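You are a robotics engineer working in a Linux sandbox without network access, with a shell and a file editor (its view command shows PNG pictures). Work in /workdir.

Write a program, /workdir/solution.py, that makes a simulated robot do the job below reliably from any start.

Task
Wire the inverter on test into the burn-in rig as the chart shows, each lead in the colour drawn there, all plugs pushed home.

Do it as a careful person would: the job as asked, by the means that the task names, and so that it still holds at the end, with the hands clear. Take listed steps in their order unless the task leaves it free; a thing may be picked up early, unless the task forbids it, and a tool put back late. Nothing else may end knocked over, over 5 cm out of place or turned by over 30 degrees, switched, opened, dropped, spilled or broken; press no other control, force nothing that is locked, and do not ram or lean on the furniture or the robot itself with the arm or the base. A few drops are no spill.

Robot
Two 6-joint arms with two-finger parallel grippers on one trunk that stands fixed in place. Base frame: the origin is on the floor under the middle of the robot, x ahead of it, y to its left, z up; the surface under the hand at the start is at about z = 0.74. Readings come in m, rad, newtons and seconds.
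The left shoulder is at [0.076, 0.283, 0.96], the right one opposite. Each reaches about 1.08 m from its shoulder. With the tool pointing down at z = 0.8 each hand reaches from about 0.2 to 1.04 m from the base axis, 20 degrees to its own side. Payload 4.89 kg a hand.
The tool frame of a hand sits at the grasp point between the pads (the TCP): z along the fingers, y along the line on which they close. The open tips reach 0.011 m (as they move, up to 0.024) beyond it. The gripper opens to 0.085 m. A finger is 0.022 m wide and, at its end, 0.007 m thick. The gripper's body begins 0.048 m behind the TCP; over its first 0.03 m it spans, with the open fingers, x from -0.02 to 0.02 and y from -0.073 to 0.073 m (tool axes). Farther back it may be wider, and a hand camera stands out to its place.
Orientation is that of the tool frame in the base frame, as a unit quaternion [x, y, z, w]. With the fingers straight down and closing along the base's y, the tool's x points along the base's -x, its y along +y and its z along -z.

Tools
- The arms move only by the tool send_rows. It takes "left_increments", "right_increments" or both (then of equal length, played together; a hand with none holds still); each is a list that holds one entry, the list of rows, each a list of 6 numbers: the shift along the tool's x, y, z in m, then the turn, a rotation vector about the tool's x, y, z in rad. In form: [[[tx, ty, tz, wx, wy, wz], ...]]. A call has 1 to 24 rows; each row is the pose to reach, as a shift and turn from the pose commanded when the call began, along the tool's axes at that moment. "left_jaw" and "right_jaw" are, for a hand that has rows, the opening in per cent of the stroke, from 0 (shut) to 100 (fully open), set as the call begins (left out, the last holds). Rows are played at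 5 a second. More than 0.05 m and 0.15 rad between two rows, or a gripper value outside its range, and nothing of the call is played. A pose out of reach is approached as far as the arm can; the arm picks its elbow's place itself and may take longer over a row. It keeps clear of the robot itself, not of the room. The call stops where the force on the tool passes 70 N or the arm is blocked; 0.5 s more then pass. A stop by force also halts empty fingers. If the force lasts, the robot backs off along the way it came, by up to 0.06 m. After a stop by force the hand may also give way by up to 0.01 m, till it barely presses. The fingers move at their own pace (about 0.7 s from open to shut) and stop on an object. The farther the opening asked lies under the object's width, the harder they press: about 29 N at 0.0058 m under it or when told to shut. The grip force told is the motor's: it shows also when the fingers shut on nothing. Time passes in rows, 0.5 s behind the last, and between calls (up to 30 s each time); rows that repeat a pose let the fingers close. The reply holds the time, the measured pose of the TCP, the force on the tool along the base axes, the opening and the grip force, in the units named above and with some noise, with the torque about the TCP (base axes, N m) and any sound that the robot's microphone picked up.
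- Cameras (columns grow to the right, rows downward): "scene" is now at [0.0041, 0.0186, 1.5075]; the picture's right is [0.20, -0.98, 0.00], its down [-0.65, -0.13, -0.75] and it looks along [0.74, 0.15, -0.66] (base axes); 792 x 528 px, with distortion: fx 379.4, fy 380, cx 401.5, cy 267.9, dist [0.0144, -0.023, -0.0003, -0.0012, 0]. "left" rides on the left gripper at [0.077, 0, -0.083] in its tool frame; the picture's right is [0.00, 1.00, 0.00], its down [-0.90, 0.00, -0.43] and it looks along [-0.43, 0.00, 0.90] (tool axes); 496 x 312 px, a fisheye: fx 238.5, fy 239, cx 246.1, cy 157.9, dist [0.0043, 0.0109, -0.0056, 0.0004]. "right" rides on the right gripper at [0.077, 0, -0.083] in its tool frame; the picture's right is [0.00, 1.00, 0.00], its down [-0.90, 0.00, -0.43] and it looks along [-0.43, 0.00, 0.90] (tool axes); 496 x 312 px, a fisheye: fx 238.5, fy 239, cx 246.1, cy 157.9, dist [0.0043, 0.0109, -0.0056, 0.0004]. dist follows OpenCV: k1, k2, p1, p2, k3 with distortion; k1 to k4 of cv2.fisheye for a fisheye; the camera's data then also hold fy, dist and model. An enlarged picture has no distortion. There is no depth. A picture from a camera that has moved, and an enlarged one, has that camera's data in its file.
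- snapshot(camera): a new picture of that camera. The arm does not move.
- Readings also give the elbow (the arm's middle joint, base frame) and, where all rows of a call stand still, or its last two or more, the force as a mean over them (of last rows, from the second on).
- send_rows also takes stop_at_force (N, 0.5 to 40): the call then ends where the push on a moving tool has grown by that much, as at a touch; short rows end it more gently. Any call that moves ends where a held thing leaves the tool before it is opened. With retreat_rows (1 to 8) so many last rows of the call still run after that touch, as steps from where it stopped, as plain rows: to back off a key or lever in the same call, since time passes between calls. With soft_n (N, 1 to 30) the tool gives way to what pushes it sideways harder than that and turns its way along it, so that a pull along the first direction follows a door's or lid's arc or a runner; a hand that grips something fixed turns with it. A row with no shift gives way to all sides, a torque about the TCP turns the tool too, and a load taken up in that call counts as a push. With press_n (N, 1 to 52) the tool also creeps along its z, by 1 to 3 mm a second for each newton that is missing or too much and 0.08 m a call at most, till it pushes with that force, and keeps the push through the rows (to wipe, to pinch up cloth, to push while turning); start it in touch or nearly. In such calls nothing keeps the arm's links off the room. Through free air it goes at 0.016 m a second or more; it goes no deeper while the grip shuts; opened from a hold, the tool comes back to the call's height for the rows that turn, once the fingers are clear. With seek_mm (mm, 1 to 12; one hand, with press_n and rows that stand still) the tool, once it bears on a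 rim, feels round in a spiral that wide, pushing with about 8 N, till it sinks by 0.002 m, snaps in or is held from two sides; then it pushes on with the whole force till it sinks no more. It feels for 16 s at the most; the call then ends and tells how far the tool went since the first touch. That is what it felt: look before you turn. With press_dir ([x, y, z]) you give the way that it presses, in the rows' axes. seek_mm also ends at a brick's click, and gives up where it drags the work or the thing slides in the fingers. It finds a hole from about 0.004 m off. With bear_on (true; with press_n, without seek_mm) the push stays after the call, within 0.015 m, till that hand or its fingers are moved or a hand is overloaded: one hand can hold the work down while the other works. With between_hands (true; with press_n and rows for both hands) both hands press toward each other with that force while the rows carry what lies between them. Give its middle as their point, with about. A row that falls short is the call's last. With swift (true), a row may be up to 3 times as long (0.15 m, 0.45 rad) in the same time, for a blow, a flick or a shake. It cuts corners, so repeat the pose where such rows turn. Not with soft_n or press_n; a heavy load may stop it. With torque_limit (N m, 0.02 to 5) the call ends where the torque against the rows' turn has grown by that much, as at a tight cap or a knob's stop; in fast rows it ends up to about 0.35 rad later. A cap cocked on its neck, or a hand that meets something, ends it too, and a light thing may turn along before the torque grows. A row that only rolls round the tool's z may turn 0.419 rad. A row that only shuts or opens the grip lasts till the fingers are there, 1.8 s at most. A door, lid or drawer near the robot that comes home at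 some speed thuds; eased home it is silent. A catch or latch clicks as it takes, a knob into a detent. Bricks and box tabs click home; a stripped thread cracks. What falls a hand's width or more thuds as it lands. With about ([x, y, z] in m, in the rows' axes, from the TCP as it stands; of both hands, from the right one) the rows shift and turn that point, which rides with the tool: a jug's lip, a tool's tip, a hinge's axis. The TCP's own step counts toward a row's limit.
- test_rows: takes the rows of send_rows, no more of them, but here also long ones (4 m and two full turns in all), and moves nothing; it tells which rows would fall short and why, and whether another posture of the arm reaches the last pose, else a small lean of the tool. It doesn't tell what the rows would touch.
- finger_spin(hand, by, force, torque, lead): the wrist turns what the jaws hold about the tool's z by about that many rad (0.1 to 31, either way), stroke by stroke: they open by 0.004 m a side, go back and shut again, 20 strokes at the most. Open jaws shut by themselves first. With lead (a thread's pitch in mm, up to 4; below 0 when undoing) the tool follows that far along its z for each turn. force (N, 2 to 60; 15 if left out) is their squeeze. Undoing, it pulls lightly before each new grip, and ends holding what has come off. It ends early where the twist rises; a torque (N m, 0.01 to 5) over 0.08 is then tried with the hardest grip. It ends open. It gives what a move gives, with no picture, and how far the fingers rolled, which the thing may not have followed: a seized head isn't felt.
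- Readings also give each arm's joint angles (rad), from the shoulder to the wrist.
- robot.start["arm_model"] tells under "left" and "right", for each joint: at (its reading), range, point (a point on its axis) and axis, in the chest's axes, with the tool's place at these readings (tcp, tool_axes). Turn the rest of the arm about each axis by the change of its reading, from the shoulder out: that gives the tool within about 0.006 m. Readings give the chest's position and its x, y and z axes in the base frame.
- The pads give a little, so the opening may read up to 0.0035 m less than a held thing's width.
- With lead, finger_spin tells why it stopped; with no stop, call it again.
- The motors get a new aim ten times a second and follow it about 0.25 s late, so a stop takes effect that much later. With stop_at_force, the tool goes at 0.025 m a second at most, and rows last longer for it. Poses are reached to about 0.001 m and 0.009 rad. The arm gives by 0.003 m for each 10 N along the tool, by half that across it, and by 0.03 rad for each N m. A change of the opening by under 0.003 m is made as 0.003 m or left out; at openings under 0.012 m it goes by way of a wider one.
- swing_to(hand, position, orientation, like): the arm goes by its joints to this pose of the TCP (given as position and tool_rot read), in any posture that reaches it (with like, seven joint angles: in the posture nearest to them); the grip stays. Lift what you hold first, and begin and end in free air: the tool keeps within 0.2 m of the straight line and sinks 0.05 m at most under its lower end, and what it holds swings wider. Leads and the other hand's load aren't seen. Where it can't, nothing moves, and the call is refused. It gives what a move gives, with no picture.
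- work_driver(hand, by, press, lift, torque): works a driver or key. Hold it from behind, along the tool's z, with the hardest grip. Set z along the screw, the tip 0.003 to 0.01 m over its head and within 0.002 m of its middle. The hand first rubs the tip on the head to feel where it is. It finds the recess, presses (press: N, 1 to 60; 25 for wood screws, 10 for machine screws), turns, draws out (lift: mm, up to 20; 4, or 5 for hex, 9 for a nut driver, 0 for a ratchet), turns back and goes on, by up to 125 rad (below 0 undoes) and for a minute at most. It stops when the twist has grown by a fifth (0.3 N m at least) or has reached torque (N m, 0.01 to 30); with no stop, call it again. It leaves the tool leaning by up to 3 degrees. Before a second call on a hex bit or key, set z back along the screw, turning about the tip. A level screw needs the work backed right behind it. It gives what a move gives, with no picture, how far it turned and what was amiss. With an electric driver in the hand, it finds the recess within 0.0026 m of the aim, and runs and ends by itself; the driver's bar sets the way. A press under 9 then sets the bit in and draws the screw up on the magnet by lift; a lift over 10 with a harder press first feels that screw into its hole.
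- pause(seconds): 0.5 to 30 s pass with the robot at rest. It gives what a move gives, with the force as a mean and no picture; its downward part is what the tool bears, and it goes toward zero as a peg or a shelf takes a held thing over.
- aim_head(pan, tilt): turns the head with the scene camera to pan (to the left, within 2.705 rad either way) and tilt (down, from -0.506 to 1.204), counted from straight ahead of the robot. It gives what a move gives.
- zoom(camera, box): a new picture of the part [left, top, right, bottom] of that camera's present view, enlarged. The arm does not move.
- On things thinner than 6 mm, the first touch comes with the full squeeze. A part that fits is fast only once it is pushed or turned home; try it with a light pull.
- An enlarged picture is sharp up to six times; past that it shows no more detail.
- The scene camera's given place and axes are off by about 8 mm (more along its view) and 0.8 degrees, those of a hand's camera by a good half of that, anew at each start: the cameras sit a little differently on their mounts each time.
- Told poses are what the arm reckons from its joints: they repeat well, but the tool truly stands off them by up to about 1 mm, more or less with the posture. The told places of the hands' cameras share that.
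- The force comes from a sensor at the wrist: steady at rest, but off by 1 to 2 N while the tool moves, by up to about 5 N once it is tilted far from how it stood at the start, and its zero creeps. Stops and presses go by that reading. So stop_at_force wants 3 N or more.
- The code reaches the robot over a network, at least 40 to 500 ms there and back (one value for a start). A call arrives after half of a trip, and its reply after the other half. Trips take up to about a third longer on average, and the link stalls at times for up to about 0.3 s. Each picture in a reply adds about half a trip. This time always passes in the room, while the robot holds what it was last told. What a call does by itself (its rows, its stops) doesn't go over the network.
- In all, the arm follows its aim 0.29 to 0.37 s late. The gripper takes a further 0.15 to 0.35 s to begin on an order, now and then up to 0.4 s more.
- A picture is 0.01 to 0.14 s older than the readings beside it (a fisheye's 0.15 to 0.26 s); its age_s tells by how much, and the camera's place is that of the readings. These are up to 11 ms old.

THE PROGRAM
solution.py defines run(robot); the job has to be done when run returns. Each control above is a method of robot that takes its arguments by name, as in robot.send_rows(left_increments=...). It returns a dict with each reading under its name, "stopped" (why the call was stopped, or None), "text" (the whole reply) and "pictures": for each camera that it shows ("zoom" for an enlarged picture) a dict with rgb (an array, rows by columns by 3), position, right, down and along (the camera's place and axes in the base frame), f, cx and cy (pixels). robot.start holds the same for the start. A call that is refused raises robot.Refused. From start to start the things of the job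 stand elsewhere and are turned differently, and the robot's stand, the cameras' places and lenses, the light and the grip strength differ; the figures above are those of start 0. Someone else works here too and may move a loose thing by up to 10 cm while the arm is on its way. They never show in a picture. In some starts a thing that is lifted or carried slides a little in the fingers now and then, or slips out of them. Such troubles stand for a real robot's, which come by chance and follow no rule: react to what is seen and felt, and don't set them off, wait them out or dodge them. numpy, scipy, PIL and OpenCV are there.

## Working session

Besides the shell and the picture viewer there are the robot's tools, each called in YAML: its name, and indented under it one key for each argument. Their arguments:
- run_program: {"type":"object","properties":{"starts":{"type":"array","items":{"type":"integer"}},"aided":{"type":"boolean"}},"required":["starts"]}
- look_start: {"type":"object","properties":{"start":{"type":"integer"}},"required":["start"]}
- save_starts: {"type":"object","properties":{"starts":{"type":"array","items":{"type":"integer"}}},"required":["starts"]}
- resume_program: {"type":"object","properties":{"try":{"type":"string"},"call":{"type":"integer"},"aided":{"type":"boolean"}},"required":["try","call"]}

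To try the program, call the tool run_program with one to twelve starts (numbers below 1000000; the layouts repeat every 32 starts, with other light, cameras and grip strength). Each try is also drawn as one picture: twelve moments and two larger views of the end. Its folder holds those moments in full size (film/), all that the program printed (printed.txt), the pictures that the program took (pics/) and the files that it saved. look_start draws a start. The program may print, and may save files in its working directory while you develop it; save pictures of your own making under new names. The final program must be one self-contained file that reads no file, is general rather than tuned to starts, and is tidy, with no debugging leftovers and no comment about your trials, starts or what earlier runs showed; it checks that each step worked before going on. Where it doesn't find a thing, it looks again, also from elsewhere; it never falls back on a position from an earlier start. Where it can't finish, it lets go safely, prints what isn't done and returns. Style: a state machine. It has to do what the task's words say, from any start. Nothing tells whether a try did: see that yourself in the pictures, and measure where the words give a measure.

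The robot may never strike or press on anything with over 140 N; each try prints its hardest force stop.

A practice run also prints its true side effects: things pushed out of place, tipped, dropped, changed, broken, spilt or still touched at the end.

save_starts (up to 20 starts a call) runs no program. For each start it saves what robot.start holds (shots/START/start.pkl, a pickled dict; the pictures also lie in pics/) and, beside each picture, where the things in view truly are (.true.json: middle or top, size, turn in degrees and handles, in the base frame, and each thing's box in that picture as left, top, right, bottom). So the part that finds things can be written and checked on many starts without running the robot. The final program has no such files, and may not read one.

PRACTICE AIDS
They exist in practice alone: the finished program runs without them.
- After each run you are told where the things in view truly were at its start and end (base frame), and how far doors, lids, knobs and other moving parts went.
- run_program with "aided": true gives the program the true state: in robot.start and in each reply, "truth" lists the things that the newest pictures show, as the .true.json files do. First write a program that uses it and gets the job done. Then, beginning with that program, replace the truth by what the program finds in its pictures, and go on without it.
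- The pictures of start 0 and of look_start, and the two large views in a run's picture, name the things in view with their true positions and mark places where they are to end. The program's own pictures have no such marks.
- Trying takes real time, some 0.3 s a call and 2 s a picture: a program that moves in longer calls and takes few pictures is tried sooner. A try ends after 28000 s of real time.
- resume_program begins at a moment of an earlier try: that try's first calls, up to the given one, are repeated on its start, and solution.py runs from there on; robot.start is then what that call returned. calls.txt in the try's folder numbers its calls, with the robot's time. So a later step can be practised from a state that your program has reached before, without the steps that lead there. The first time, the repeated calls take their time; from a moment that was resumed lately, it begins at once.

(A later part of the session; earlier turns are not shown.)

```bash
cd /workdir && cat -n src/e_job.py | sed -n 330,700p; cat src/z_dev.py; cat build.py
```

```text
   330	        arm, rig = self.arm, self.arm.rig
   331	        socket = rig.sockets[self.socket]
   332	        view = arm.look(around([arm.pose.outer(self.held.at(TAIL - 0.006)), socket], 0.012))
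   333	        expected = self.held.carried_by(arm.pose)
   334	        plug, agreement = find_held_plug(view, expected)
   335	        self.held = plug.seen_from(arm.pose)
   336	        again = plug.colour in self.fumbled
   337	        askew = abs(self.presenting(socket).axes[2] @ self.held.axis) > 0.06
   338	        if askew or agreement < (0.5 if again else 0.63):
   339	            self.report("the plug has turned in the fingers")
   340	            self.fumbled.add(plug.colour)
   341	            if again:
   342	                self.snags.add(self.socket)
   343	            return self.put_back
   344	        hole = find_hole(view, rig, socket)
   345	        print("hole", None if hole is None else (hole - socket).round(4)) if hole is None or np.linalg.norm(hole - socket) > 0.001 else 0  # dev
   346	        self.hole = socket if hole is None else hole
   347	        self.clearance = 0.003 + min(2 * np.linalg.norm(plug.at(TIP) - expected.at(TIP)), 0.007)
   348	        return self.enter
   349	
   350	    def sunk(self):
   351	        """How far the pin is in its socket."""
   352	        return (self.arm.pose.outer(self.held.at(TIP)) - self.hole) @ self.arm.rig.inward
   353	
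   354	    def enter(self):
   355	        """Puts the pin half way in, feeling for the hole if it meets the panel."""
   356	        arm, inward = self.arm, self.arm.rig.inward
   357	        before = self.presenting(self.hole - self.clearance * inward + 0.0003 * UP)
   358	        arm.move(before, pace=0.008)
   359	        arm.settle(before)
   360	        arm.tare()
   361	        if state := self.lost_plug():
   362	            return state
   363	        arm.move(before.shifted((self.clearance + 0.01) * inward), pace=0.0015, stop_at_force=14)
   364	        print("enter", round(self.sunk(), 4), arm.force, bool(arm.stopped))  # dev
   365	        if arm.stopped:
   366	            arm.seek(inward)
   367	            arm.relax()
   368	            print("SEEK", (arm.pose.outer(self.held.at(TIP)) - self.hole).round(4), arm.force, arm.snapped)  # dev
   369	        if self.sunk() > 0.004 or arm.snapped:
   370	            return self.lost_plug() or self.push
   371	        self.report("the pin did not find its hole")
   372	        self.misses += 1
   373	        arm.move(arm.pose.shifted(-0.012 * inward), self.presenting(self.hole - 0.02 * inward), pace=0.006)
   374	        return self.lost_plug() or (self.aim if self.misses < 2 else self.put_back)
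   375	
   376	    def push(self):
   377	        """Pushes the plug by its body, till it snaps in or the fingers slide on it."""
   378	        arm = self.arm
   379	        self.heard.discard(self.socket)
   380	        self.pressed.discard(self.socket)
   381	        self.fumbled.discard(self.held.colour)
   382	        line = Pose(arm.pose.position, self.presenting(self.hole).axes)
   383	        arm.drive(line, self.held.at(WAIST), arm.rig.inward, TIP - FACE + 0.002 - self.sunk(), 28)
   384	        if arm.snapped:
   385	            self.heard.add(self.socket)
   386	            return self.let_go
   387	        self.gaps[self.socket] = 0.006
   388	        arm.set_jaws(0.022)
   389	        return self.press_home
   390	
   391	    def pressing(self):
   392	        """The pose with the fingers behind the shoulder of a plug that stands out, and their middle."""
   393	        rig, gap = self.arm.rig, self.gaps[self.socket]
   394	        behind = rig.seated(self.socket).at(SHOULDER - gap - FINGER_HALF_WIDTH - 0.001)
   395	        pose = Grip(behind, rig.yaw, PRESS_TILT, 0.022).pose(behind[2] - BODY_RADIUS - 0.004)
   396	        return pose, pose.local(behind)
   397	
   398	    def reach_back(self):
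   399	        self.report("the plug is not quite home")
   400	        self.arm.travel(self.pressing()[0].shifted(0.04 * UP), opening=0.022)
   401	        return self.press_home
   402	
   403	    def press_home(self):
   404	        """Shuts the fingers behind the plug's shoulder, where they cannot slide, and pushes on that."""
   405	        arm, (pose, held_at) = self.arm, self.pressing()
   406	        if arm.move(pose, pace=0.005, stop_at_force=6):
   407	            arm.tare()
   408	            arm.set_jaws(0.0)
   409	            print("relief", arm.width)  # dev
   410	            if arm.width > 0.003:
   411	                line = pose.shifted(0.0005 * min(self.tries[self.socket], 5) * UP)
   412	                arm.drive(line, held_at, arm.rig.inward, self.gaps[self.socket] + 0.007, 45)
   413	                (self.heard if arm.snapped else self.pressed).add(self.socket)
   414	        return self.let_go
   415	
   416	    def unplug(self):
   417	        """Draws out a plug that will not go home, as when a cable is caught behind it."""
   418	        self.report("the plug will not go home, taking it out")
   419	        arm, rig = self.arm, self.arm.rig
   420	        self.pressed.discard(self.socket)
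   421	        plug = rig.seated(self.socket)
   422	        plug.middle = plug.at(-self.gaps[self.socket])
   423	        pose = Grip(plug.at(WAIST), rig.yaw, WORK_TILT, 0.022).pose(plug.middle[2] - BODY_RADIUS)
   424	        arm.travel(pose.shifted(0.04 * UP), opening=0.022)
   425	        if not arm.move(pose, pace=0.005, stop_at_force=6):
   426	            return self.let_go
   427	        arm.set_jaws(0.0)
   428	        self.held = plug.seen_from(arm.pose)
   429	        if not arm.move(pose.shifted(-0.022 * rig.inward), pace=0.003, stop_at_force=40):
   430	            arm.relax()
   431	            return self.let_go
   432	        print("unplugged", arm.width, arm.force)  # dev
   433	        spot = rig.on_bench(-0.11, (plug.middle - rig.middle) @ rig.left, BODY_RADIUS)
   434	        self.grip = Grip(spot, rig.yaw, WORK_TILT, 0.022)
   435	        self.snags.add(self.socket)
   436	        return self.put_back
   437	
   438	    def put_back(self):
   439	        """Lays the held plug down on the bench, at the place of the present grip."""
   440	        arm, rig = self.arm, self.arm.rig
   441	        pose = self.grip.pose(rig.bench)
   442	        back = np.clip(rig.depth(arm.pose.outer(self.held.at(TIP))) + 0.045, 0, 0.03)
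   443	        arm.move(arm.pose.shifted(back * (UP - rig.inward)), pose.shifted(0.065 * UP),
   444	                 pose.shifted(0.035 * UP), pace=0.02, stop_at_force=SNAG_FORCE)
   445	        arm.move(pose.shifted(0.001 * UP), pace=0.004, stop_at_force=5)
   446	        return self.withdraw
   447	
   448	    def let_go(self):
   449	        """Opens the fingers at a socket and lifts them off the plug."""
   450	        self.arm.set_jaws(0.022)
   451	        self.arm.move(self.arm.pose.shifted(0.045 * UP - 0.005 * self.rig.inward), pace=0.015)
   452	        return self.withdraw
   453	
   454	    def withdraw(self):
   455	        """Lets go and leaves.  A cable that hangs on the hand gets slack and room to fall off."""
   456	        arm, start = self.arm, self.arm.pose
   457	        arm.set_jaws(0.022)
   458	        arm.move(start.shifted(0.02 * UP), pace=0.01, stop_at_force=SNAG_FORCE)
   459	        if arm.leave():
   460	            return self.survey
   461	        spot = start.position + 0.02 * UP - max(self.rig.depth(start.position) + 0.08, 0) * self.rig.inward
   462	        for opening, turn in ((0.06, 0.0), (0.06, 0.6), (0.06, -0.6), (0.0, 0.0), (STROKE, 0.0)):
   463	            self.report("a cable hangs on the hand")
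   464	            low = Pose(spot, turned(turn * UP) @ start.axes)
   465	            above = low.shifted(max(arm.pose.position[2] - spot[2], 0) / 2 * UP)
   466	            arm.move(above, low, pace=0.02, stop_at_force=SNAG_FORCE)
   467	            arm.set_jaws(opening)
   468	            if arm.leave():
   469	                return self.survey
   470	        return self.give_up
   471	
   472	    # ---- the end
   473	
   474	    def finish(self):
   475	        print("All six leads are in.")
   476	
   477	    def give_up(self):
   478	        undone = [NAME[i] for i in range(12) if i not in self.filled or i in self.unseated()]
   479	        print("Not plugged home:", ", ".join(undone))
   480	        for arm in self.arms:
   481	            arm.park(stop_at_force=SNAG_FORCE)
   482	
   483	
   484	def run(robot):
   485	    Job(robot).run()


def run(robot):
    import time, traceback, pickle, builtins, re, io, os
    np.set_printoptions(precision=4, suppress=True, linewidth=250)
    out = open("log.txt", "w")
    def show(*a):
        line = re.sub(r"np\.(float64|int64|bool_)\(([^()]*)\)", r"\2", " ".join(map(str, a))).replace("array", "")
        line = re.sub(r"(\d\.\d{4})\d+", r"\1", line)
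        out.write(line + "\n"); out.flush()
        if re.match(r"[A-Za-z +-]+: |All|Not|The|Trace|Miss", line): builtins.print(f"{spy.n} {spy.clock}", line[:600])
    globals()["print"] = show
    class Spy:
        def __init__(s): s.start, s.Refused, s.n, s.clock, s.zooms = robot.start, robot.Refused, 0, 0, 0
        def __getattr__(s, name):
            def call(**k):
                s.n += 1
                r = getattr(robot, name)(**k)
                s.zooms += name == "zoom"
                s.clock = r.get("clock", s.clock)
                heard = [l for l in r["text"].split("\n") if l.startswith("heard") and l != "heard: snap"]
                if heard: show("   ", s.n, heard)
                if r.get("stopped") and "as much as was asked" not in r["stopped"]: show("   ", s.n, "STOPPED", r["stopped"][:140])
                return r
            return call
    spy = Spy(); t0 = time.time()
    if robot.start["clock"] > 1:
        folder = open("/workdir/resume.txt").read().strip()
        spy.start = pickle.load(open(f"/workdir/shots/{int(folder.split('start')[-1]) % 32}/start.pkl", "rb"))
    job = Job(spy)
    state = job.locate_rig
    if robot.start["clock"] > 1:
        c = np.load(open("/workdir/resume.txt").read().strip() + "/cal.npz"); R = lambda a: Rig(a[:3], float(a[3]))
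        job.rig, job.scene.fix = R(c["rig"]), c["scene"]
        for arm, r, f in zip(job.arms, c["rigs"], c["fixes"]): arm.rig, arm.camera.fix = R(r), f; arm._read(robot.pause(seconds=0.5))
        job.heard = set(range(12)) - set(map(int, open("/workdir/silent.txt").read().split())); job.pressed = set(range(12)) - job.heard; job.gaps = {}
        job.scene_pose = camera_pose(spy.snapshot(camera="scene")["pictures"]["scene"])
        first = open("/workdir/first.txt").read().split()
        state = getattr(job, first[0])
        if first[1:]: job.arm, job.socket = job.arms[int(first[1])], int(first[2])
    try:
        stop = int(open("/workdir/stop.txt").read())
        while state and spy.n < stop:
            show(f"[{state.__name__} call {spy.n} zoom {spy.zooms} t {spy.clock} real {time.time() - t0:.0f}]")
            if state.__name__ == "survey":
                np.savez("cal.npz", rig=[*job.rig.middle, job.rig.yaw], scene=job.scene.fix, rigs=[[*a.rig.middle, a.rig.yaw] for a in job.arms], fixes=[a.camera.fix for a in job.arms])
            state = state()
    except Exception:
        show(traceback.format_exc()[-1500:])
    builtins.print("gaps", [round(1e3 * float(g), 1) for g in job.gaps.values()], "real", round(time.time() - t0))
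import sys,re
src=''.join(open(f'/workdir/src/{n}.py').read() for n in ('a_head','b_vision','c_robot','d_plan','e_job'))
open('/workdir/core.py','w').write(src)
if 'final' in sys.argv:
    out=re.sub(r'\n{4,}','\n\n\n',''.join(l for l in src.splitlines(True) if not l.rstrip().endswith('# dev')))
else:
    out=src+open('/workdir/src/z_dev.py').read()
open('/workdir/solution.py','w').write(out)
```

```bash
cd /workdir && cat src/a_head.py src/c_robot.py
```

```text
"""Wires the inverter on test into the burn-in rig.

The scene camera surveys the bench, and a hand's camera guides each grasp and each
insertion.  The job itself is the state machine in the class Job.
"""
import itertools
from dataclasses import dataclass

import cv2
import numpy as np
from scipy import ndimage
from scipy.optimize import least_squares
from scipy.spatial import cKDTree
from scipy.spatial.transform import Rotation

UP = np.array([0.0, 0.0, 1.0])

# The rig.  Its twelve sockets, from left to right: name, colour, distance from the first.
SOCKETS = [
    ("supply +", "red", 0.0), ("supply -", "black", 0.050),
    ("ammeter IN", "red", 0.141), ("ammeter OUT", "red", 0.189),
    ("inverter DC-", "black", 0.263), ("inverter DC+", "red", 0.309),
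    ("inverter L", "brown", 0.375), ("inverter N", "blue", 0.421),
    ("inverter EARTH", "green", 0.467),
    ("load L", "brown", 0.545), ("load N", "blue", 0.595), ("load EARTH", "green", 0.645),
]
NAME, COLOUR, OFFSET = zip(*SOCKETS)
CHART = [(0, 2), (1, 4), (3, 5), (6, 9), (7, 10), (8, 11)]
MATE = dict(CHART + [line[::-1] for line in CHART])
COLOURS = ("red", "black", "brown", "blue", "green")
SOCKET_HEIGHT = 0.042
DISC_RADIUS = 0.010
RING_RADIUS = 0.0028
RIG_HEIGHT = 0.130
RIG_HALF_WIDTH = 0.39
BENCH_HEIGHT = 0.74
BENCH_DEPTH = 0.28

# A lead.  Places along a plug count from its middle toward its pin.
TAIL, SHOULDER, WAIST, FACE, TIP = -0.028, -0.018, -0.009, 0.012, 0.028
TAIL_RADIUS, NECK_RADIUS, BODY_RADIUS, RIM_RADIUS = 0.0026, 0.0040, 0.0060, 0.0054
CABLE_RADIUS, CABLE_LENGTH = 0.002, 0.35

# The hands.
STROKE = 0.085
FINGER_REACH = 0.024
FINGER_HALF_WIDTH = 0.011
FINGER_THICKNESS = 0.007
FINGERTIP_MARK = np.array([FINGER_HALF_WIDTH, 0.0, 0.0202])
MOUNT_DOUBT = [0.006, 0.006, 0.012, 0.01, 0.01, 0.01]
WORK_TILT, PRESS_TILT = 0.25, 0.04
ARM_FOOT = np.array([0.06, 0.42])
ARM_REACH = 0.90
PARK_HEIGHT = BENCH_HEIGHT + 0.26
WRIST_LENGTH = 0.25
ARM_GIVE = 0.00022
ARM_SAG = 0.15

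# The job: how far a seated plug may seem to stand out (more if it has snapped in and a further
# press did not move it), the pull that tells of a caught cable, and how many tries a socket may take.
HOME_GAP, PROVEN_GAP = 0.0015, 0.0025
SNAG_FORCE = 9
PATIENCE = 16


def unit(v):
    return v / np.linalg.norm(v, axis=-1, keepdims=True)


def heading(yaw):
    return np.stack([np.cos(yaw), np.sin(yaw), np.zeros_like(yaw)], -1)


def wrapped(angle):
    return (angle + np.pi) % (2 * np.pi) - np.pi


def ramp(value, zero, one):
    return np.clip((value - zero) / (one - zero), 0, 1)


def turned(rotvec):
    return Rotation.from_rotvec(rotvec).as_matrix()


def pointing(yaw, tilt):
    """The tool's axes when its fingers point down, leaning by `tilt` toward `yaw`."""
    return turned(yaw * UP) @ turned([0, -tilt, 0]) @ np.diag([-1.0, 1.0, -1.0])


@dataclass
class Pose:
    position: np.ndarray
    axes: np.ndarray

    @property
    def yaw(self):
        return np.arctan2(-self.axes[0, 1], self.axes[1, 1])

    def shifted(self, shift):
        return Pose(self.position + shift, self.axes)

    def local(self, points):
        return (points - self.position) @ self.axes

    def outer(self, points):
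        return self.position + points @ self.axes.T


@dataclass
class Rig:
    """The row of sockets: its middle, and the way that plugs go in."""
    middle: np.ndarray
    yaw: float = 0.0

    @property
    def inward(self):
        return heading(self.yaw)

    @property
    def left(self):
        return heading(self.yaw + np.pi / 2)

    @property
    def sockets(self):
        return self.middle + np.outer(OFFSET[-1] / 2 - np.array(OFFSET), self.left)

    @property
    def bench(self):
        return self.middle[2] - SOCKET_HEIGHT

    def depth(self, points):
        """How far points lie behind the panels; below zero in front of them."""
        return (points - self.middle) @ self.inward

    def on_bench(self, depth, left, height=0.0):
        return self.middle + depth * self.inward + left * self.left + (height - SOCKET_HEIGHT) * UP

    def seated(self, socket):
        """The plug as it sits when it is home in this socket."""
        return Plug(COLOUR[socket], self.sockets[socket] - FACE * self.inward, self.inward)


@dataclass(eq=False)
class Plug:
    colour: str
    middle: np.ndarray
    axis: np.ndarray

    @property
    def yaw(self):
        return np.arctan2(self.axis[1], self.axis[0])

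    @property
    def pitch(self):
        return np.arcsin(self.axis[2])

    def at(self, along):
        return self.middle + np.multiply.outer(along, self.axis)

    def seen_from(self, pose):
        return Plug(self.colour, pose.local(self.middle), self.axis @ pose.axes)

    def carried_by(self, pose):
        return Plug(self.colour, pose.outer(self.middle), pose.axes @ self.axis)



# ---------------------------------------------------------------- the robot

class Camera:
    """Takes enlarged pictures; `fix` is the error of its mounting, as far as it is known."""

    def __init__(self, robot, name):
        picture = robot.start["pictures"][name]
        self.robot, self.name, self.fix = robot, name, np.zeros(6)
        self.f, self.centre = picture["f"], np.array([picture["cx"], picture["cy"]])
        self.size = np.array(picture["rgb"].shape[1::-1])
        self.fisheye = picture.get("model") == "fisheye"

    def look(self, pose, points):
        """A view of the box round these points, for the camera standing at `pose`."""
        local = pose.local(np.array(points))
        radius = np.linalg.norm(local[:, :2], axis=1, keepdims=True) + 1e-9
        angle = np.minimum(np.arctan2(radius, local[:, 2:]), 1.3)
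        pixels = self.centre + self.f * local[:, :2] / radius * (angle if self.fisheye else np.tan(angle))
        low = np.clip(pixels.min(0), 0, self.size - 40)
        high = np.clip(pixels.max(0), low + 40, self.size)
        box = [int(edge) for edge in (*low, *high)]
        return View(self.robot.zoom(camera=self.name, box=box)["pictures"]["zoom"], self.fix)


class Arm:
    """An arm with its gripper and its camera.  `rig` is the rig as that camera sees it."""

    def __init__(self, robot, name):
        self.robot, self.name, self.side = robot, name, 1 if name == "left" else -1
        self.foot = ARM_FOOT * [1, self.side]
        self.camera, self.rig, self.yaw, self.snapped = Camera(robot, name), None, 0.0, False
        self.idle_force = np.zeros(3)
        self._read(robot.start)
        eye = camera_pose(robot.start["pictures"][name])
        self.mount = Pose(self.pose.local(eye.position), self.pose.axes.T @ eye.axes)

    def _read(self, reply):
        self.pose = Pose(np.array(reply[f"{self.name}_position"]),
                         Rotation.from_quat(reply[f"{self.name}_tool_rot"]).as_matrix())
        self.yaw += wrapped(self.pose.yaw - self.yaw)
        self.force = np.array(reply[f"{self.name}_ft_force"]) - self.idle_force
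        self.width = reply[f"{self.name}_width"]
        self.stopped = reply["stopped"]
        self.snapped |= "snap" in reply["text"]

    def tare(self):
        """Counts forces and sounds from now on."""
        self.idle_force = self.idle_force + self.force
        self.force, self.snapped = np.zeros(3), False

    def _send(self, rows, opening=None, **options):
        options[f"{self.name}_increments"] = [np.asarray(rows, float).tolist()]
        if opening is not None:
            options[f"{self.name}_jaw"] = 100 * opening / STROKE
        self._read(self.robot.send_rows(**options))

    def wrist(self, pose):
        return (pose.position - WRIST_LENGTH * pose.axes[:, 2])[:2] - self.foot

    def roll(self, pose):
        """How far the wrist is rolled at this pose."""
        return wrapped(pose.yaw - np.arctan2(*self.wrist(pose)[::-1]))

    def reaches(self, pose):
        return np.linalg.norm(self.wrist(pose)) < ARM_REACH and abs(self.roll(pose)) < 2.8

    def _route(self, goals, paces):
        """Poses that lead through the goals without winding the wrist past its ends."""
        route, start, yaw = [], self.pose, self.yaw
        for goal, pace in zip(goals, np.broadcast_to(paces, len(goals))):
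            turn = np.arctan2(*self.wrist(goal)[::-1]) + self.roll(goal) - yaw
            lean = Rotation.from_matrix((turned(turn * UP) @ start.axes).T @ goal.axes).as_rotvec()
            shift = goal.position - start.position
            count = int(0.98 + max(np.linalg.norm(shift) / pace,
                                   (abs(turn) + np.linalg.norm(lean)) / np.clip(5 * pace, 0.03, 0.14)))
            route += [Pose(start.position + share * shift,
                           turned(share * turn * UP) @ start.axes @ turned(share * lean))
                      for share in np.arange(1, count + 1) / count]
            start, yaw = goal, yaw + turn
        return route

    def move(self, *goals, pace=0.045, opening=None, **options):
        """Goes through the goals by `pace` metres a row.  Tells whether nothing stopped it."""
        route = self._route(goals, pace) + [goals[-1]]
        for first in range(0, len(route), 20):
            rows = [[*self.pose.local(pose.position),
                     *Rotation.from_matrix(self.pose.axes.T @ pose.axes).as_rotvec()]
                    for pose in route[first:first + 20]]
            if first:
                lead = np.multiply.outer([1 / 3, 2 / 3], rows[0])
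                rows = [*lead, *rows]
            self._send(rows, opening, **options)
            if self.stopped:
                return False
        return True

    def settle(self, goal):
        """Takes out what is left of the way to the goal."""
        for _ in range(2):
            if np.linalg.norm(goal.position - self.pose.position) > 0.0005:
                self.move(goal, pace=0.01)

    def set_jaws(self, opening, shift=np.zeros(3)):
        self._send([[*shift @ self.pose.axes, 0, 0, 0]] * 3, opening)

    def relax(self):
        """Yields to the force on the tool, so that the hand does not spring when it opens."""
        for _ in range(2):
            if np.linalg.norm(self.force) > 6:
                self.move(self.pose.shifted(ARM_GIVE * self.force), pace=0.003)

    def seek(self, direction):
        """Feels round for a hole in what the held pin bears on, and pushes the pin in."""
        self._send(np.zeros((3, 6)), press_n=15, seek_mm=5, press_dir=(direction @ self.pose.axes).tolist())

    def drive(self, line, held_at, way, length, limit):
        """Pushes the held plug along `way` till it snaps, by `length` and with `limit` N at most.

        Under load the arm sags and swerves, which would cock the pin.  So each step leads
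        the tool's point `held_at` back to its height at the pose `line`, and yields sideways.
        """
        start, side = line.outer(held_at), np.cross(UP, way)
        height = start[2]
        for _ in range(16):
            now, last = self.pose.outer(held_at), self.snapped
            if (now - start) @ way > length or -self.force @ way > (20 if last else limit):
                break
            height += ARM_GIVE * (self.force[2] - np.clip(self.force[2], -2.5, 2.5))
            step = 0.002 if last else 0.003
            shift = (step * way + (height - now[2] + ARM_SAG * step) * UP
                     + 0.7 * ARM_GIVE * (self.force @ side) * side)
            turn = Rotation.from_matrix(self.pose.axes.T @ line.axes).as_rotvec()
            self._send([[*shift @ self.pose.axes, *turn]] * 3, about=held_at.tolist())
            print("   drive", (1e3 * (self.pose.outer(held_at) - start)).round(1), self.force.round(1), self.width, self.snapped)  # dev
            if last or self.stopped:
                break
        self.relax()

    def park(self, **options):
        """Takes the hand out of the scene camera's view of the bench.  Tells whether it got there."""
        goal = Pose(np.array([0.5, 0.62 * self.side, PARK_HEIGHT]), pointing(0.0, 0.0))
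        return np.linalg.norm(goal.position - self.pose.position) < 0.02 or self.travel(goal, **options)

    def leave(self):
        """Rises out of the cables' reach and parks, slowly.  Tells whether nothing held it back."""
        above = self.pose.shifted((PARK_HEIGHT - self.pose.position[2]) * UP - 0.05 * self.rig.inward)
        return self.move(above, stop_at_force=SNAG_FORCE) and self.park(stop_at_force=SNAG_FORCE)

    def travel(self, *goals, **options):
        """Goes to the goals by way of a height that clears the rig."""
        level = BENCH_HEIGHT + RIG_HEIGHT + 0.045
        ends = [end.shifted(max(level - end.position[2], 0) * UP) for end in (self.pose, goals[0])]
        return self.move(*ends, *goals, **options)

    def look_down(self, eye, tilt, points):
        """Takes the camera to `eye`, high over the bench, and looks at the points."""
        axes = pointing(self.rig.yaw, tilt)
        self.travel(Pose(eye - axes @ self.mount.position, axes), opening=STROKE)
        return self.look(points)

    def look(self, points):
        """Lets the arm come to rest, since pictures lag behind the readings, and takes a view."""
        self._read(self.robot.pause(seconds=0.5))
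        eye = Pose(self.pose.outer(self.mount.position), self.pose.axes @ self.mount.axes)
        return self.camera.look(eye, points)


def around(points, margin):
    """The points, each with its neighbours at this distance along the base's axes."""
    return (np.atleast_2d(points)[:, None] + margin * np.vstack([np.eye(3), -np.eye(3)])).reshape(-1, 3)
```

```bash
cd /workdir && cat src/b_vision.py
```

```text
# ---------------------------------------------------------------- pictures

def camera_pose(picture):
    u, _, vt = np.linalg.svd(np.column_stack([picture[k] for k in ("right", "down", "along")]))
    return Pose(np.array(picture["position"], float), u @ vt)


class View:
    """An enlarged (pinhole) picture, with its camera's place put right by `fix`."""

    def __init__(self, picture, fix):
        self.rgb = picture["rgb"].astype(np.float32)
        self.told = camera_pose(picture)
        self.f, self.centre = picture["f"], np.array([picture["cx"], picture["cy"]])
        dimmest = self.rgb.min(2)
        low, high = np.percentile(dimmest, [82, 97])
        self.white = np.median(self.rgb[(dimmest >= low) & (dimmest <= high)], axis=0) + 1
        self.put_right(fix)

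    def put_right(self, fix):
        self.eye = self.told.outer(fix[:3])
        self.axes = self.told.axes @ turned(fix[3:])

    def pixels(self, points):
        local = (points - self.eye) @ self.axes
        return self.centre + self.f * local[..., :2] / np.maximum(local[..., 2:], 1e-3)

    def pixel_size(self, point):
        return np.linalg.norm(point - self.eye) / self.f

    def sample(self, points):
        """White-balanced colours at a grid of points; NaN outside the picture."""
        uv = self.pixels(points).astype(np.float32)
        rgb = cv2.remap(self.rgb, uv[..., 0], uv[..., 1], cv2.INTER_LINEAR,
                        borderMode=cv2.BORDER_CONSTANT, borderValue=(np.nan,) * 3)
        return rgb / self.white


def colour_shares(rgb, ground=1.0):
    """For each colour of lead, how much (0 to 1) the white-balanced pixels look like it."""
    rgb = np.nan_to_num(rgb, nan=1.0)
    red, green, blue = np.moveaxis(rgb, -1, 0)
    high = rgb.max(-1)
    chroma = high - rgb.min(-1)
    vivid = ramp(chroma / (high + 1e-3), 0.22, 0.42) * ramp(chroma, 0.05, 0.11)
    brownish = ramp((green - blue) / (chroma + 1e-3), 0.10, 0.22)
    return {"red": vivid * (red >= high) * (1 - brownish),
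            "brown": vivid * (red >= high) * brownish,
            "blue": vivid * (blue >= high),
            "green": vivid * (green >= high),
            "black": (1 - vivid) * ramp(high / ground, 0.58, 0.38)}


def paleness(rgb):
    """High on the bench and the panels, low on every lead and socket."""
    return np.nan_to_num(1.5 * rgb.min(-1) - 0.5 * rgb.max(-1))


# ---------------------------------------------------------------- the rig

def spokes(rig, count):
    angles = np.linspace(0, 2 * np.pi, count, endpoint=False)
    return np.outer(np.cos(angles), rig.left) + np.outer(np.sin(angles), UP), angles


def refine_disc(view, rig, centre):
    """The exact middle of the round disc near this point of the panels, or None."""
    ways, angles = spokes(rig, 48)
    basis = np.column_stack([np.cos(angles), np.sin(angles), np.ones(48),
                             np.cos(2 * angles), np.sin(2 * angles)])
    radii = np.arange(0.006, 0.0145, 0.0001)
    tolerance = max(0.0004, 0.6 * view.pixel_size(centre))
    for _ in range(2):
        profile = paleness(view.sample(centre + ways[:, None] * radii[:, None]))
        slope = ndimage.gaussian_filter1d(profile, 4, axis=1, order=1, mode="nearest")
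        edge = radii[slope.argmax(1)]
        good = slope.max(1) > 0.5 * np.median(slope.max(1))
        for factor in (3, 1.5, 1):
            if good.sum() < 20:
                return None
            fit = np.linalg.lstsq(basis[good], edge[good], rcond=None)[0]
            good = np.abs(basis @ fit - edge) < factor * tolerance
        centre = centre + fit[0] * rig.left + fit[1] * UP
    return centre if good.sum() >= 40 else None


def find_discs(view, rig, half_height):
    """Coloured discs on a pale ground in the plane of the panels: [(colour, point)]."""
    step = 0.0007
    points = (rig.middle + np.arange(-half_height, half_height, step)[:, None, None] * UP
              + np.arange(-0.55, 0.55, step)[:, None] * rig.left)
    shade = np.log(np.nan_to_num(view.sample(points)).min(2) + 0.04)
    size = int(1.4 * DISC_RADIUS / step)
    rows, columns = np.mgrid[-size:size + 1, -size:size + 1] * step / DISC_RADIUS
    radius, angle = np.hypot(rows, columns), np.arctan2(rows, columns)
    contrast = np.inf
    for way in np.arange(8) * np.pi / 4:
        sector = np.cos(angle - way) > 0.85
        inner = sector & (radius > 0.45) & (radius < 0.8)
        outer = sector & (radius > 1.13) & (radius < 1.35)
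        kernel = outer / outer.sum() - inner / inner.sum()
        contrast = np.minimum(contrast, cv2.filter2D(shade, -1, kernel))
    peaks = (contrast == ndimage.maximum_filter(contrast, 2 * size)) & (contrast > 0.3)
    discs = []
    for point in points[peaks]:
        centre = refine_disc(view, rig, point)
        if centre is not None:
            rings = centre + DISC_RADIUS * np.multiply.outer([0.65, 1.25], spokes(rig, 16)[0])
            inside, outside = np.median(np.nan_to_num(view.sample(rings)), axis=1)
            shares = colour_shares(inside / (outside + 1e-3))
            discs.append((max(shares, key=shares.get), centre))
    return discs


def match_discs(discs, rig, slack):
    """Which disc is which socket, by their colours and spacing: {socket: point}."""
    sockets, best = rig.sockets, {}
    named = [(i, point) for colour, point in discs for i in range(12) if COLOUR[i] == colour
             and np.linalg.norm(point - sockets[i]) < slack]
    for (i, first), (j, second) in itertools.permutations(named, 2):
        if i >= j:
            continue
        run = (second - first) / (OFFSET[j] - OFFSET[i])
        if np.linalg.norm(run + rig.left) < 0.25:
            match = {k: point for k, point in named
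                     if np.linalg.norm(first + run * (OFFSET[k] - OFFSET[i]) - point) < 0.005}
            best = max(best, match, key=len)
    return best


def sight(view, rig, half_height, slack):
    """The view, with the sockets that it shows: (view, {socket: pixel})."""
    match = match_discs(find_discs(view, rig, half_height), rig, slack)
    return view, {socket: view.pixels(point) for socket, point in match.items()}


def find_fingertips(view, tool):
    """Where the shut fingers end in the picture, at the dark seam between their pads, or None."""
    step = 0.00005
    along, across = np.arange(-0.017, 0.01, step), np.arange(-0.018, 0.018, step)
    points = tool.outer(FINGERTIP_MARK + along[:, None, None] * [0, 0, 1] + across[:, None] * [0, 1, 0])
    rgb = np.nan_to_num(view.sample(points))
    shade = ndimage.gaussian_filter1d(np.median(rgb[along < -0.011].mean(2), axis=0), 10)
    left, right = (np.roll(shade, round(aside / step)) for aside in (0.0022, -0.0022))
    seam = (np.minimum(left, right) - shade) * (np.maximum(left, right) < 0.75) * (np.abs(across) < 0.012)
    near = np.abs(across - across[seam.argmax()]) < 0.001
    column = np.where(near, ndimage.gaussian_filter1d(shade, 10, order=2), -np.inf).argmax()
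    flanks = rgb[:, np.abs(np.abs(across - across[column]) - 0.003) < 0.0015]
    edges = np.linalg.norm(ndimage.gaussian_filter(flanks, (4, 4, 0), order=(1, 0, 0)), axis=2)
    row = np.where(along > -0.01, np.sqrt(edges).mean(1), 0).argmax()
    return view.pixels(points[row, column]) if seam.max() > 0.3 * shade[column] else None


def adjust(sightings, rig, rig_doubt, marks=()):
    """Fits the rig's place and the camera's mounting error to [(view, {socket: pixel})].

    `marks` are further points whose place is known: [(view, point, pixel)].
    Returns the rig, the error, and the typical misfit in pixels.
    """
    doubt = np.concatenate([rig_doubt, MOUNT_DOUBT])

    def unpack(x):
        change = x * doubt
        return Rig(rig.middle + change[:3], rig.yaw + change[3]), change[4:]

    def misfit(x):
        trial, fix = unpack(x)
        sockets = [(view, trial.sockets[list(seen)], list(seen.values())) for view, seen in sightings]
        errors = []
        for view, points, pixels in [*sockets, *marks]:
            view.put_right(fix)
            errors.append(np.ravel(view.pixels(points) - pixels))
        return np.concatenate(errors)

    x = least_squares(lambda x: np.concatenate([misfit(x) / 0.4, x]), np.zeros(10)).x
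    return *unpack(x), np.sqrt(np.mean(misfit(x) ** 2))


def find_hole(view, rig, guess):
    """The middle of the pale ring round a socket's hole near `guess`, or None.

    Of the points on the line of sight it gives the nearest to `guess`.
    """
    step, half = 0.0001, 85
    span = np.arange(-half, half + 1) * step
    points = guess + span[:, None, None] * UP + span[:, None] * rig.left
    shade = np.log(np.nan_to_num(view.sample(points)).min(2) + 0.04)
    rows, columns = np.mgrid[-42:43, -42:43] * step
    off_ring, angle = np.hypot(rows, columns) - RING_RADIUS, np.arctan2(rows, columns)
    ridges = []
    for way in np.arange(8) * np.pi / 4:
        sector = np.cos(angle - way) > 0.92
        bands = [sector & (np.abs(off_ring - at) < 0.0002) for at in (0, -0.0008, 0.0008)]
        ring, inside, outside = (cv2.filter2D(shade, -1, band / band.sum()) for band in bands)
        ridges.append(ring - np.maximum(inside, outside))
    score = np.sort(ridges, axis=0)[:6].mean(0)[42:-42, 42:-42]
    best = np.unravel_index(score.argmax(), score.shape)
    if score[best] < 0.12:
        return None
    ray = unit(points[42:-42, 42:-42][best] - view.eye)
    return view.eye + ray * (ray @ (guess - view.eye))


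# ---------------------------------------------------------------- plugs

def outline(plug, eye, held=False):
    """Points on the outline of a plug's coloured part as seen from `eye`.

    Returns the points, their outward normals and their places along the plug.  The flanks
    of a held plug's body are left out, since the fingers touch them.
    """
    to_eye = eye - plug.middle
    near = unit(to_eye - (to_eye @ plug.axis) * plug.axis)
    side = np.cross(plug.axis, near)
    facing = -np.sign(to_eye @ plug.axis + 1e-9)
    flare = (NECK_RADIUS - TAIL_RADIUS) / (SHOULDER - TAIL)
    taper = (RIM_RADIUS - BODY_RADIUS) / (FACE - TAIL)
    flanks = [(s, TAIL_RADIUS + flare * (s - TAIL), flare) for s in np.linspace(-0.027, -0.023, 6)]
    if not held:
        flanks += [(s, BODY_RADIUS + taper * (s - TAIL), taper) for s in np.linspace(-0.016, 0.011, 12)]
    rims = ([(FACE, RIM_RADIUS, a, 1) for a in np.linspace(0.45, 1.15, 7)]
            + [(SHOULDER, RIM_RADIUS, a, -1) for a in (0.85, 1.0)]
            + [(TAIL, TAIL_RADIUS, a, -1) for a in (1.0, 1.15)])
    rows = []
    for out in (side, -side):
        for along, radius, slope in flanks:
            lean = -slope * facing * abs(to_eye @ plug.axis) / (to_eye @ near)
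            lean = np.clip(radius / (to_eye @ near) - lean, -0.9, 0.9)
            spoke = out * np.sqrt(1 - lean ** 2) + near * lean
            rows.append((plug.at(along) + radius * spoke, plug.axis + slope * spoke, out, along))
        for along, radius, angle, end in rims:
            bulge = near * facing * end
            spoke = out * np.sin(angle) + bulge * np.cos(angle)
            tangent = out * np.cos(angle) - bulge * np.sin(angle)
            rows.append((plug.at(along) + radius * spoke, tangent, out + end * plug.axis, along))
    points, tangents, outward, along = (np.array(column) for column in zip(*rows))
    normals = unit(np.cross(points - eye, tangents))
    return points, normals * np.sign(np.sum(normals * outward, 1))[:, None], along


def edge_merit(colour, inside, outside):
    """How much (0 to 1) pairs of pixels look like a plug of this colour against paler ground."""
    ground = np.nan_to_num(outside.min(-1)) + 1e-3
    own = colour_shares(inside, 1.5 * ground)[colour]
    return (ramp(own, 0.2, 0.6) * ramp(paleness(outside) - paleness(inside), 0.05, 0.10)
            * np.isfinite(inside[..., 0]))


def plug_edges(view, plug, reach, held):
    """Where the picture shows the plug's outline: points, normals and outward offsets."""
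    points, normals, _ = outline(plug, view.eye, held)
    pixel = view.pixel_size(plug.middle)
    step = max(pixel / 2, 0.00005)
    band = round(max(2.5 * pixel, 0.0005 if held else 0.001) / step)
    count = int(reach / step) + band + 1
    offsets = np.arange(-count, count + 1) * step
    rgb = view.sample(points[:, None] + offsets[:, None] * normals[:, None])
    pale = paleness(rgb)
    slope = ndimage.gaussian_filter1d(pale, max(pixel / step, 1.5), axis=1, order=1, mode="nearest")
    merit = slope * edge_merit(plug.colour, np.roll(rgb, band, 1), np.roll(rgb, -band, 1))
    merit[:, :band + 1] = merit[:, -band - 1:] = 0
    index, rows = merit.argmax(1), np.arange(len(points))
    before, peak, after = (slope[rows, index + k] for k in (-1, 0, 1))
    found = (merit[rows, index] > 0) & (peak >= before) & (peak >= after)
    nudge = 0.5 * (before - after) / np.minimum(before - 2 * peak + after, -1e-9)
    return points[found], normals[found], (offsets[index] + nudge * step)[found]


def fit_plug(views, plug, doubt, reach=0.003, held=False):
    """Fits a plug to its outline in the views.  Returns it and the share of outline that agrees.

    `doubt` tells how far it may lie from where it is given: along, sideways, upward,
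    in yaw and in pitch.  Blur and gloss swell or shrink the outline, so the widths of the
    body and of the strain relief are fitted too.
    """
    side = unit(np.cross(UP, plug.axis))
    frame = np.array([plug.axis, side, np.cross(plug.axis, side)])
    noise = 0.00005 + 0.3 * np.mean([view.pixel_size(plug.middle) for view in views])
    doubt, change, fitted = np.append(doubt, [0.0002, 0.0004]), np.zeros(7), plug
    for scale in (1, 1, 0.6, 0.4, 0.25, 0.15, 0.1):
        window = max(reach * scale, 5 * noise)
        edges = [plug_edges(view, fitted, window, held) for view in views]
        points, normals, offsets = (np.concatenate(part) for part in zip(*edges))
        arms = np.cross(points - fitted.middle, normals)
        relief = (points - fitted.middle) @ fitted.axis < SHOULDER - 0.002
        slopes = np.column_stack([normals @ frame.T, arms @ frame[2], -arms @ frame[1], ~relief, relief])
        offsets, step = offsets - slopes[:, 5:] @ change[5:], np.zeros(7)
        for _ in range(4):
            weight = 1 / (1 + ((offsets - slopes @ step) / (0.4 * window)) ** 2) ** 2 / (2 * noise) ** 2
            step = np.linalg.solve(slopes.T * weight @ slopes + np.diag(doubt ** -2),
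                                   slopes.T * weight @ offsets - change / doubt ** 2)
        change += step
        fitted = Plug(plug.colour, plug.middle + change[:3] @ frame,
                      unit(plug.axis + np.tan(change[3:5]) @ frame[1:]))
    agreeing = np.abs(offsets - slopes @ step) < 2.5 * noise
    return fitted, agreeing.sum() / (len(views) * len(outline(plug, views[0].eye, held)[0]))


def find_lying_plug(views, plug, propped):
    """The plug as two views show it.  `propped` tells that its cable may well be holding its tail up."""
    fits = [fit_plug(views, plug, [0.002, 0.002, 0.0004, 0.05, 0.007])]
    for pitch in (0, -0.15, -0.3, -0.45, -0.6) if propped else (0,):
        start = Plug(plug.colour, plug.middle - 0.013 * pitch * UP, unit(plug.axis + np.tan(pitch) * UP))
        raised, agreement = fit_plug(views, start, [0.002, 0.002, 0.004, 0.05, 0.2], 0.005)
        fits.append((raised, agreement - (0.05 if propped else 0.15)))
    print("lying", [(round(p.pitch, 2), round(1e3 * (p.middle - plug.middle)[2], 1), round(a, 2)) for p, a in fits])  # dev
    return max(fits, key=lambda fit: fit[1])[0]


def search_held_plug(view, plug):
    """The least slide between the fingers that lays the plug's outline on the picture's."""
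    side = unit(np.cross(UP, plug.axis))
    up = np.cross(plug.axis, side)
    across = unit(np.cross(side, plug.middle - view.eye))
    slides = np.linspace(-0.012, 0.012, 81)
    best, best_score = plug, -np.inf
    for pitch, aside in itertools.product(np.linspace(-0.6, 0.6, 49), (0, -0.0004, 0.0004)):
        axis = unit(plug.axis + np.tan(pitch) * up)
        trial = Plug(plug.colour, plug.at(WAIST) - WAIST * axis + aside * side, axis)
        points, normals, _ = outline(trial, view.eye, held=True)
        points = points + np.outer(slides, across)[:, None]
        inside, outside = (view.sample(points + gap * normals) for gap in (-0.0004, 0.0004))
        score = edge_merit(plug.colour, inside, outside).sum(1) - 200 * np.abs(slides) - 4 * abs(pitch)
        if score.max() > best_score:
            best_score = score.max()
            best = Plug(plug.colour, trial.middle + slides[score.argmax()] * across, axis)
    return best


def find_held_plug(view, expected):
    """The held plug, also if it has slid in the fingers, and the share of outline that agrees."""
    plug, agreement = fit_plug([view], expected, [0.0007, 0.0005, 0.0005, 0.015, 0.025], 0.0015, held=True)
    slid, better = fit_plug([view], search_held_plug(view, expected),
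                            [0.0007, 0.0005, 0.0005, 0.015, 0.05], 0.001, held=True)
    print("held", (1e3 * (plug.at(TIP) - expected.at(TIP))).round(1), plug.axis[1:].round(3), round(agreement, 2), "| slid", (1e3 * (slid.at(TIP) - expected.at(TIP))).round(1), slid.axis[1:].round(3), round(better, 2))  # dev
    return (slid, better) if better > agreement + 0.08 else (plug, agreement)


class Plan:
    """A map of the leads in a box of the bench, from views that were taken from one place."""

    def __init__(self, views, rig, low, high, step):
        self.rig, self.low, self.step, self.eye = rig, np.array(low[:2]), step, views[0].eye
        self.level = rig.bench + BODY_RADIUS
        x, y = np.meshgrid(*(np.arange(a, b, step) for a, b in zip(low[:2], high[:2])), indexing="ij")
        self.points = np.stack([x, y, np.full_like(x, self.level)], -1)
        rgb = views[0].sample(self.points)
        for view in views[1:]:
            rgb = np.where(np.isnan(rgb), view.sample(self.points), rgb)
        size = int(0.04 / step) | 1
        smooth = cv2.blur(np.nan_to_num(rgb, nan=1.0).min(2), (3, 3))
        ground = cv2.morphologyEx(smooth, cv2.MORPH_CLOSE, np.ones((size, size), np.uint8))
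        self.shares = colour_shares(rgb, ground + 1e-3)
        depth = rig.depth(self.points)
        for colour in ("black", "green"):
            self.shares[colour] *= (ground > 0.35) & (depth > -BENCH_DEPTH)
        self.bench = (depth < -0.005) & (depth > -BENCH_DEPTH)
        self.taken = np.maximum(np.minimum(sum(self.shares.values()), 1), np.isnan(rgb[..., 0]))

    def flattened(self, points):
        """Where points show on the map."""
        return self.eye + (points - self.eye) * (self.level - self.eye[2]) / (points - self.eye)[..., 2:]

    def read(self, layer, points, outside=0.0):
        index = np.rint((points[..., :2] - self.low) / self.step).astype(int)
        within = np.all((index >= 0) & (index < layer.shape), -1)
        index = np.where(within[..., None], index, 0)
        return np.where(within, layer[index[..., 0], index[..., 1]], outside)

    def add_pins(self, plugs):
        """Marks the bare pins as taken, since their metal looks like the bench."""
        for plug in plugs:
            self.taken[self.near(plug.at(np.linspace(FACE, TIP, 9)), 0.0025)] = 1

    def near(self, points, distance):
        """The cells of the map within this distance of the points."""
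        gaps = cKDTree(points[:, :2]).query(self.points[..., :2], distance_upper_bound=distance)[0]
        return np.isfinite(gaps)

    def others(self, colour):
        return np.minimum(sum(self.shares[other] for other in COLOURS if other != colour), 1)

    def plugs(self, colour):
        """The loose plugs of one colour, the clearest first."""
        own = self.shares[colour] * self.bench
        other = self.others(colour) * self.bench
        width = int(0.008 / self.step) | 1
        thick = cv2.blur(own, (width, width)) > 0.6
        labels, count = ndimage.label(thick)
        stride = max(round(0.0015 / self.step), 1)
        found = []
        for label in range(1, count + 1):
            blob = labels == label
            if blob.sum() * self.step ** 2 > 3e-5:
                blob = ndimage.binary_dilation(blob, iterations=2 * stride)
                spots = self.points[::stride, ::stride][blob[::stride, ::stride]][:3000]
                found += self._match(colour, spots, own + 0.6 * other, own)
        kept = []
        for _, plug in sorted(found, key=lambda item: -item[0]):
            gaps = [np.linalg.norm(plug.at(np.linspace(-0.014, 0.008, 5))[:, None]
                                   - rival.at(np.linspace(SHOULDER, FACE, 9)), axis=2).min()
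                    for rival in kept]
            if min(gaps, default=1) > 0.007:
                kept.append(plug)
        return kept

    def _match(self, colour, spots, covered, own):
        """Tries a plug's shape at these spots in every direction: [(score, plug)]."""
        centre, found = spots.mean(0), []
        for yaw in np.arange(72) * np.pi / 36:
            plug = Plug(colour, centre, heading(yaw))
            points, normals, along = outline(plug, self.eye)
            body = (along > SHOULDER) & (along < FACE)

            def mean(layer, probes):
                return self.read(layer, spots[:, None] + self.flattened(probes) - centre).mean(1)

            core = np.vstack([(points - 0.0018 * normals)[body | (along == FACE)],
                              plug.at(np.linspace(-0.014, 0.009, 8))])
            filled, truly = mean(np.minimum(covered, 1), core), mean(own, core)
            score = (filled - 0.4 * mean(own, (points + 0.003 * normals)[body])
                     + 0.25 * (mean(covered, plug.at(np.linspace(-0.034, -0.021, 6))) - 1)
                     - 0.25 * mean(own, np.vstack([(points + 0.003 * normals)[along == FACE],
                                                   plug.at(np.linspace(0.021, 0.030, 10))]))
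                     - 0.25 * mean(own, (points + 0.0028 * normals)[along < SHOULDER]))
            score = np.where((truly > 0.55) & (score > 0.6), score, 0)
            for _ in range(3):
                best = score.argmax()
                if score[best] > 0:
                    found.append((score[best], Plug(colour, spots[best], plug.axis)))
                score[np.linalg.norm(spots - spots[best], axis=1) < 0.01] = 0
        return found

    def follow(self, plug, length):
        """Follows the cable from a plug's tail, by a beam search that favours gentle bends.

        Returns, for each 5 mm of the way, the surviving (paths, headings, scores).
        """
        own = self.shares[plug.colour]
        width = int(0.003 / self.step) | 1
        merit = cv2.blur(np.maximum(own, 0.5 * self.others(plug.colour)), (width, width)) - 0.7
        start, behind = self.flattened(plug.at(np.array([TAIL, TAIL - 0.01])))
        yaws = np.full(5, np.arctan2(*(behind - start)[1::-1]))
        paths = (start + np.outer(np.linspace(-0.003, 0.003, 5), heading(yaws[0] + np.pi / 2)))[:, None]
        scores, stages = np.zeros(5), []
        bends = np.array([0, -0.1, 0.1, -0.22, 0.22, -0.4, 0.4, -0.65, 0.65])
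        for _ in range(round(length / 0.005)):
            yaw = (yaws[:, None] + bends).ravel()
            parent = np.repeat(np.arange(len(yaws)), len(bends))
            end = paths[parent, -1] + 0.005 * heading(yaw)
            score = (scores[parent] + self.read(merit, end, -0.2) - 1.5 * np.tile(bends, len(yaws)) ** 2
                     + self.read(merit, end - 0.0025 * heading(yaw), -0.2))
            order = np.argsort(-score)
            cells = np.rint(np.column_stack([end[order, :2] / 0.0015, yaw[order] / 0.15])).astype(int)
            keep = order[np.sort(np.unique(cells, axis=0, return_index=True)[1])[:400]]
            paths = np.concatenate([paths[parent[keep]], end[keep, None]], 1)
            yaws, scores = yaw[keep], score[keep]
            stages.append((paths, yaws, scores))
        return stages

    def trace(self, plug):
        """The likeliest course of the cable from a plug's tail, in steps of 5 mm."""
        paths, _, scores = self.follow(plug, CABLE_LENGTH)[-1]
        return paths[scores.argmax()]

    def far_end(self, plug):
        """The plug that would lie where the cable from this one ends or leaves the bench."""
        cable = self.trace(plug)
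        cable = cable[np.minimum.accumulate(self.rig.depth(cable)) > 0.005 - BENCH_DEPTH]
        axis = unit(cable[-1] - cable[-3])
        return Plug(plug.colour, cable[-1] - TAIL * axis, axis)

    def links(self, plug, ends):
        """How well the cable from `plug` leads to each of the plugs `ends`."""
        best = np.full(len(ends), -100.0)
        for paths, yaws, scores in self.follow(plug, CABLE_LENGTH + 0.07):
            stretch = (0.005 * (paths.shape[1] - 1) - CABLE_LENGTH) / 0.03
            for i, end in enumerate(ends):
                tail, middle = self.flattened(end.at(np.array([TAIL, 0.0])))
                miss = np.linalg.norm(paths[:, -1] - tail, axis=1) / 0.006
                skew = wrapped(yaws - np.arctan2(*(middle - tail)[1::-1])) / 0.5
                best[i] = max(best[i], np.max(scores - miss ** 2 - skew ** 2 - stretch ** 2))
        return best
```

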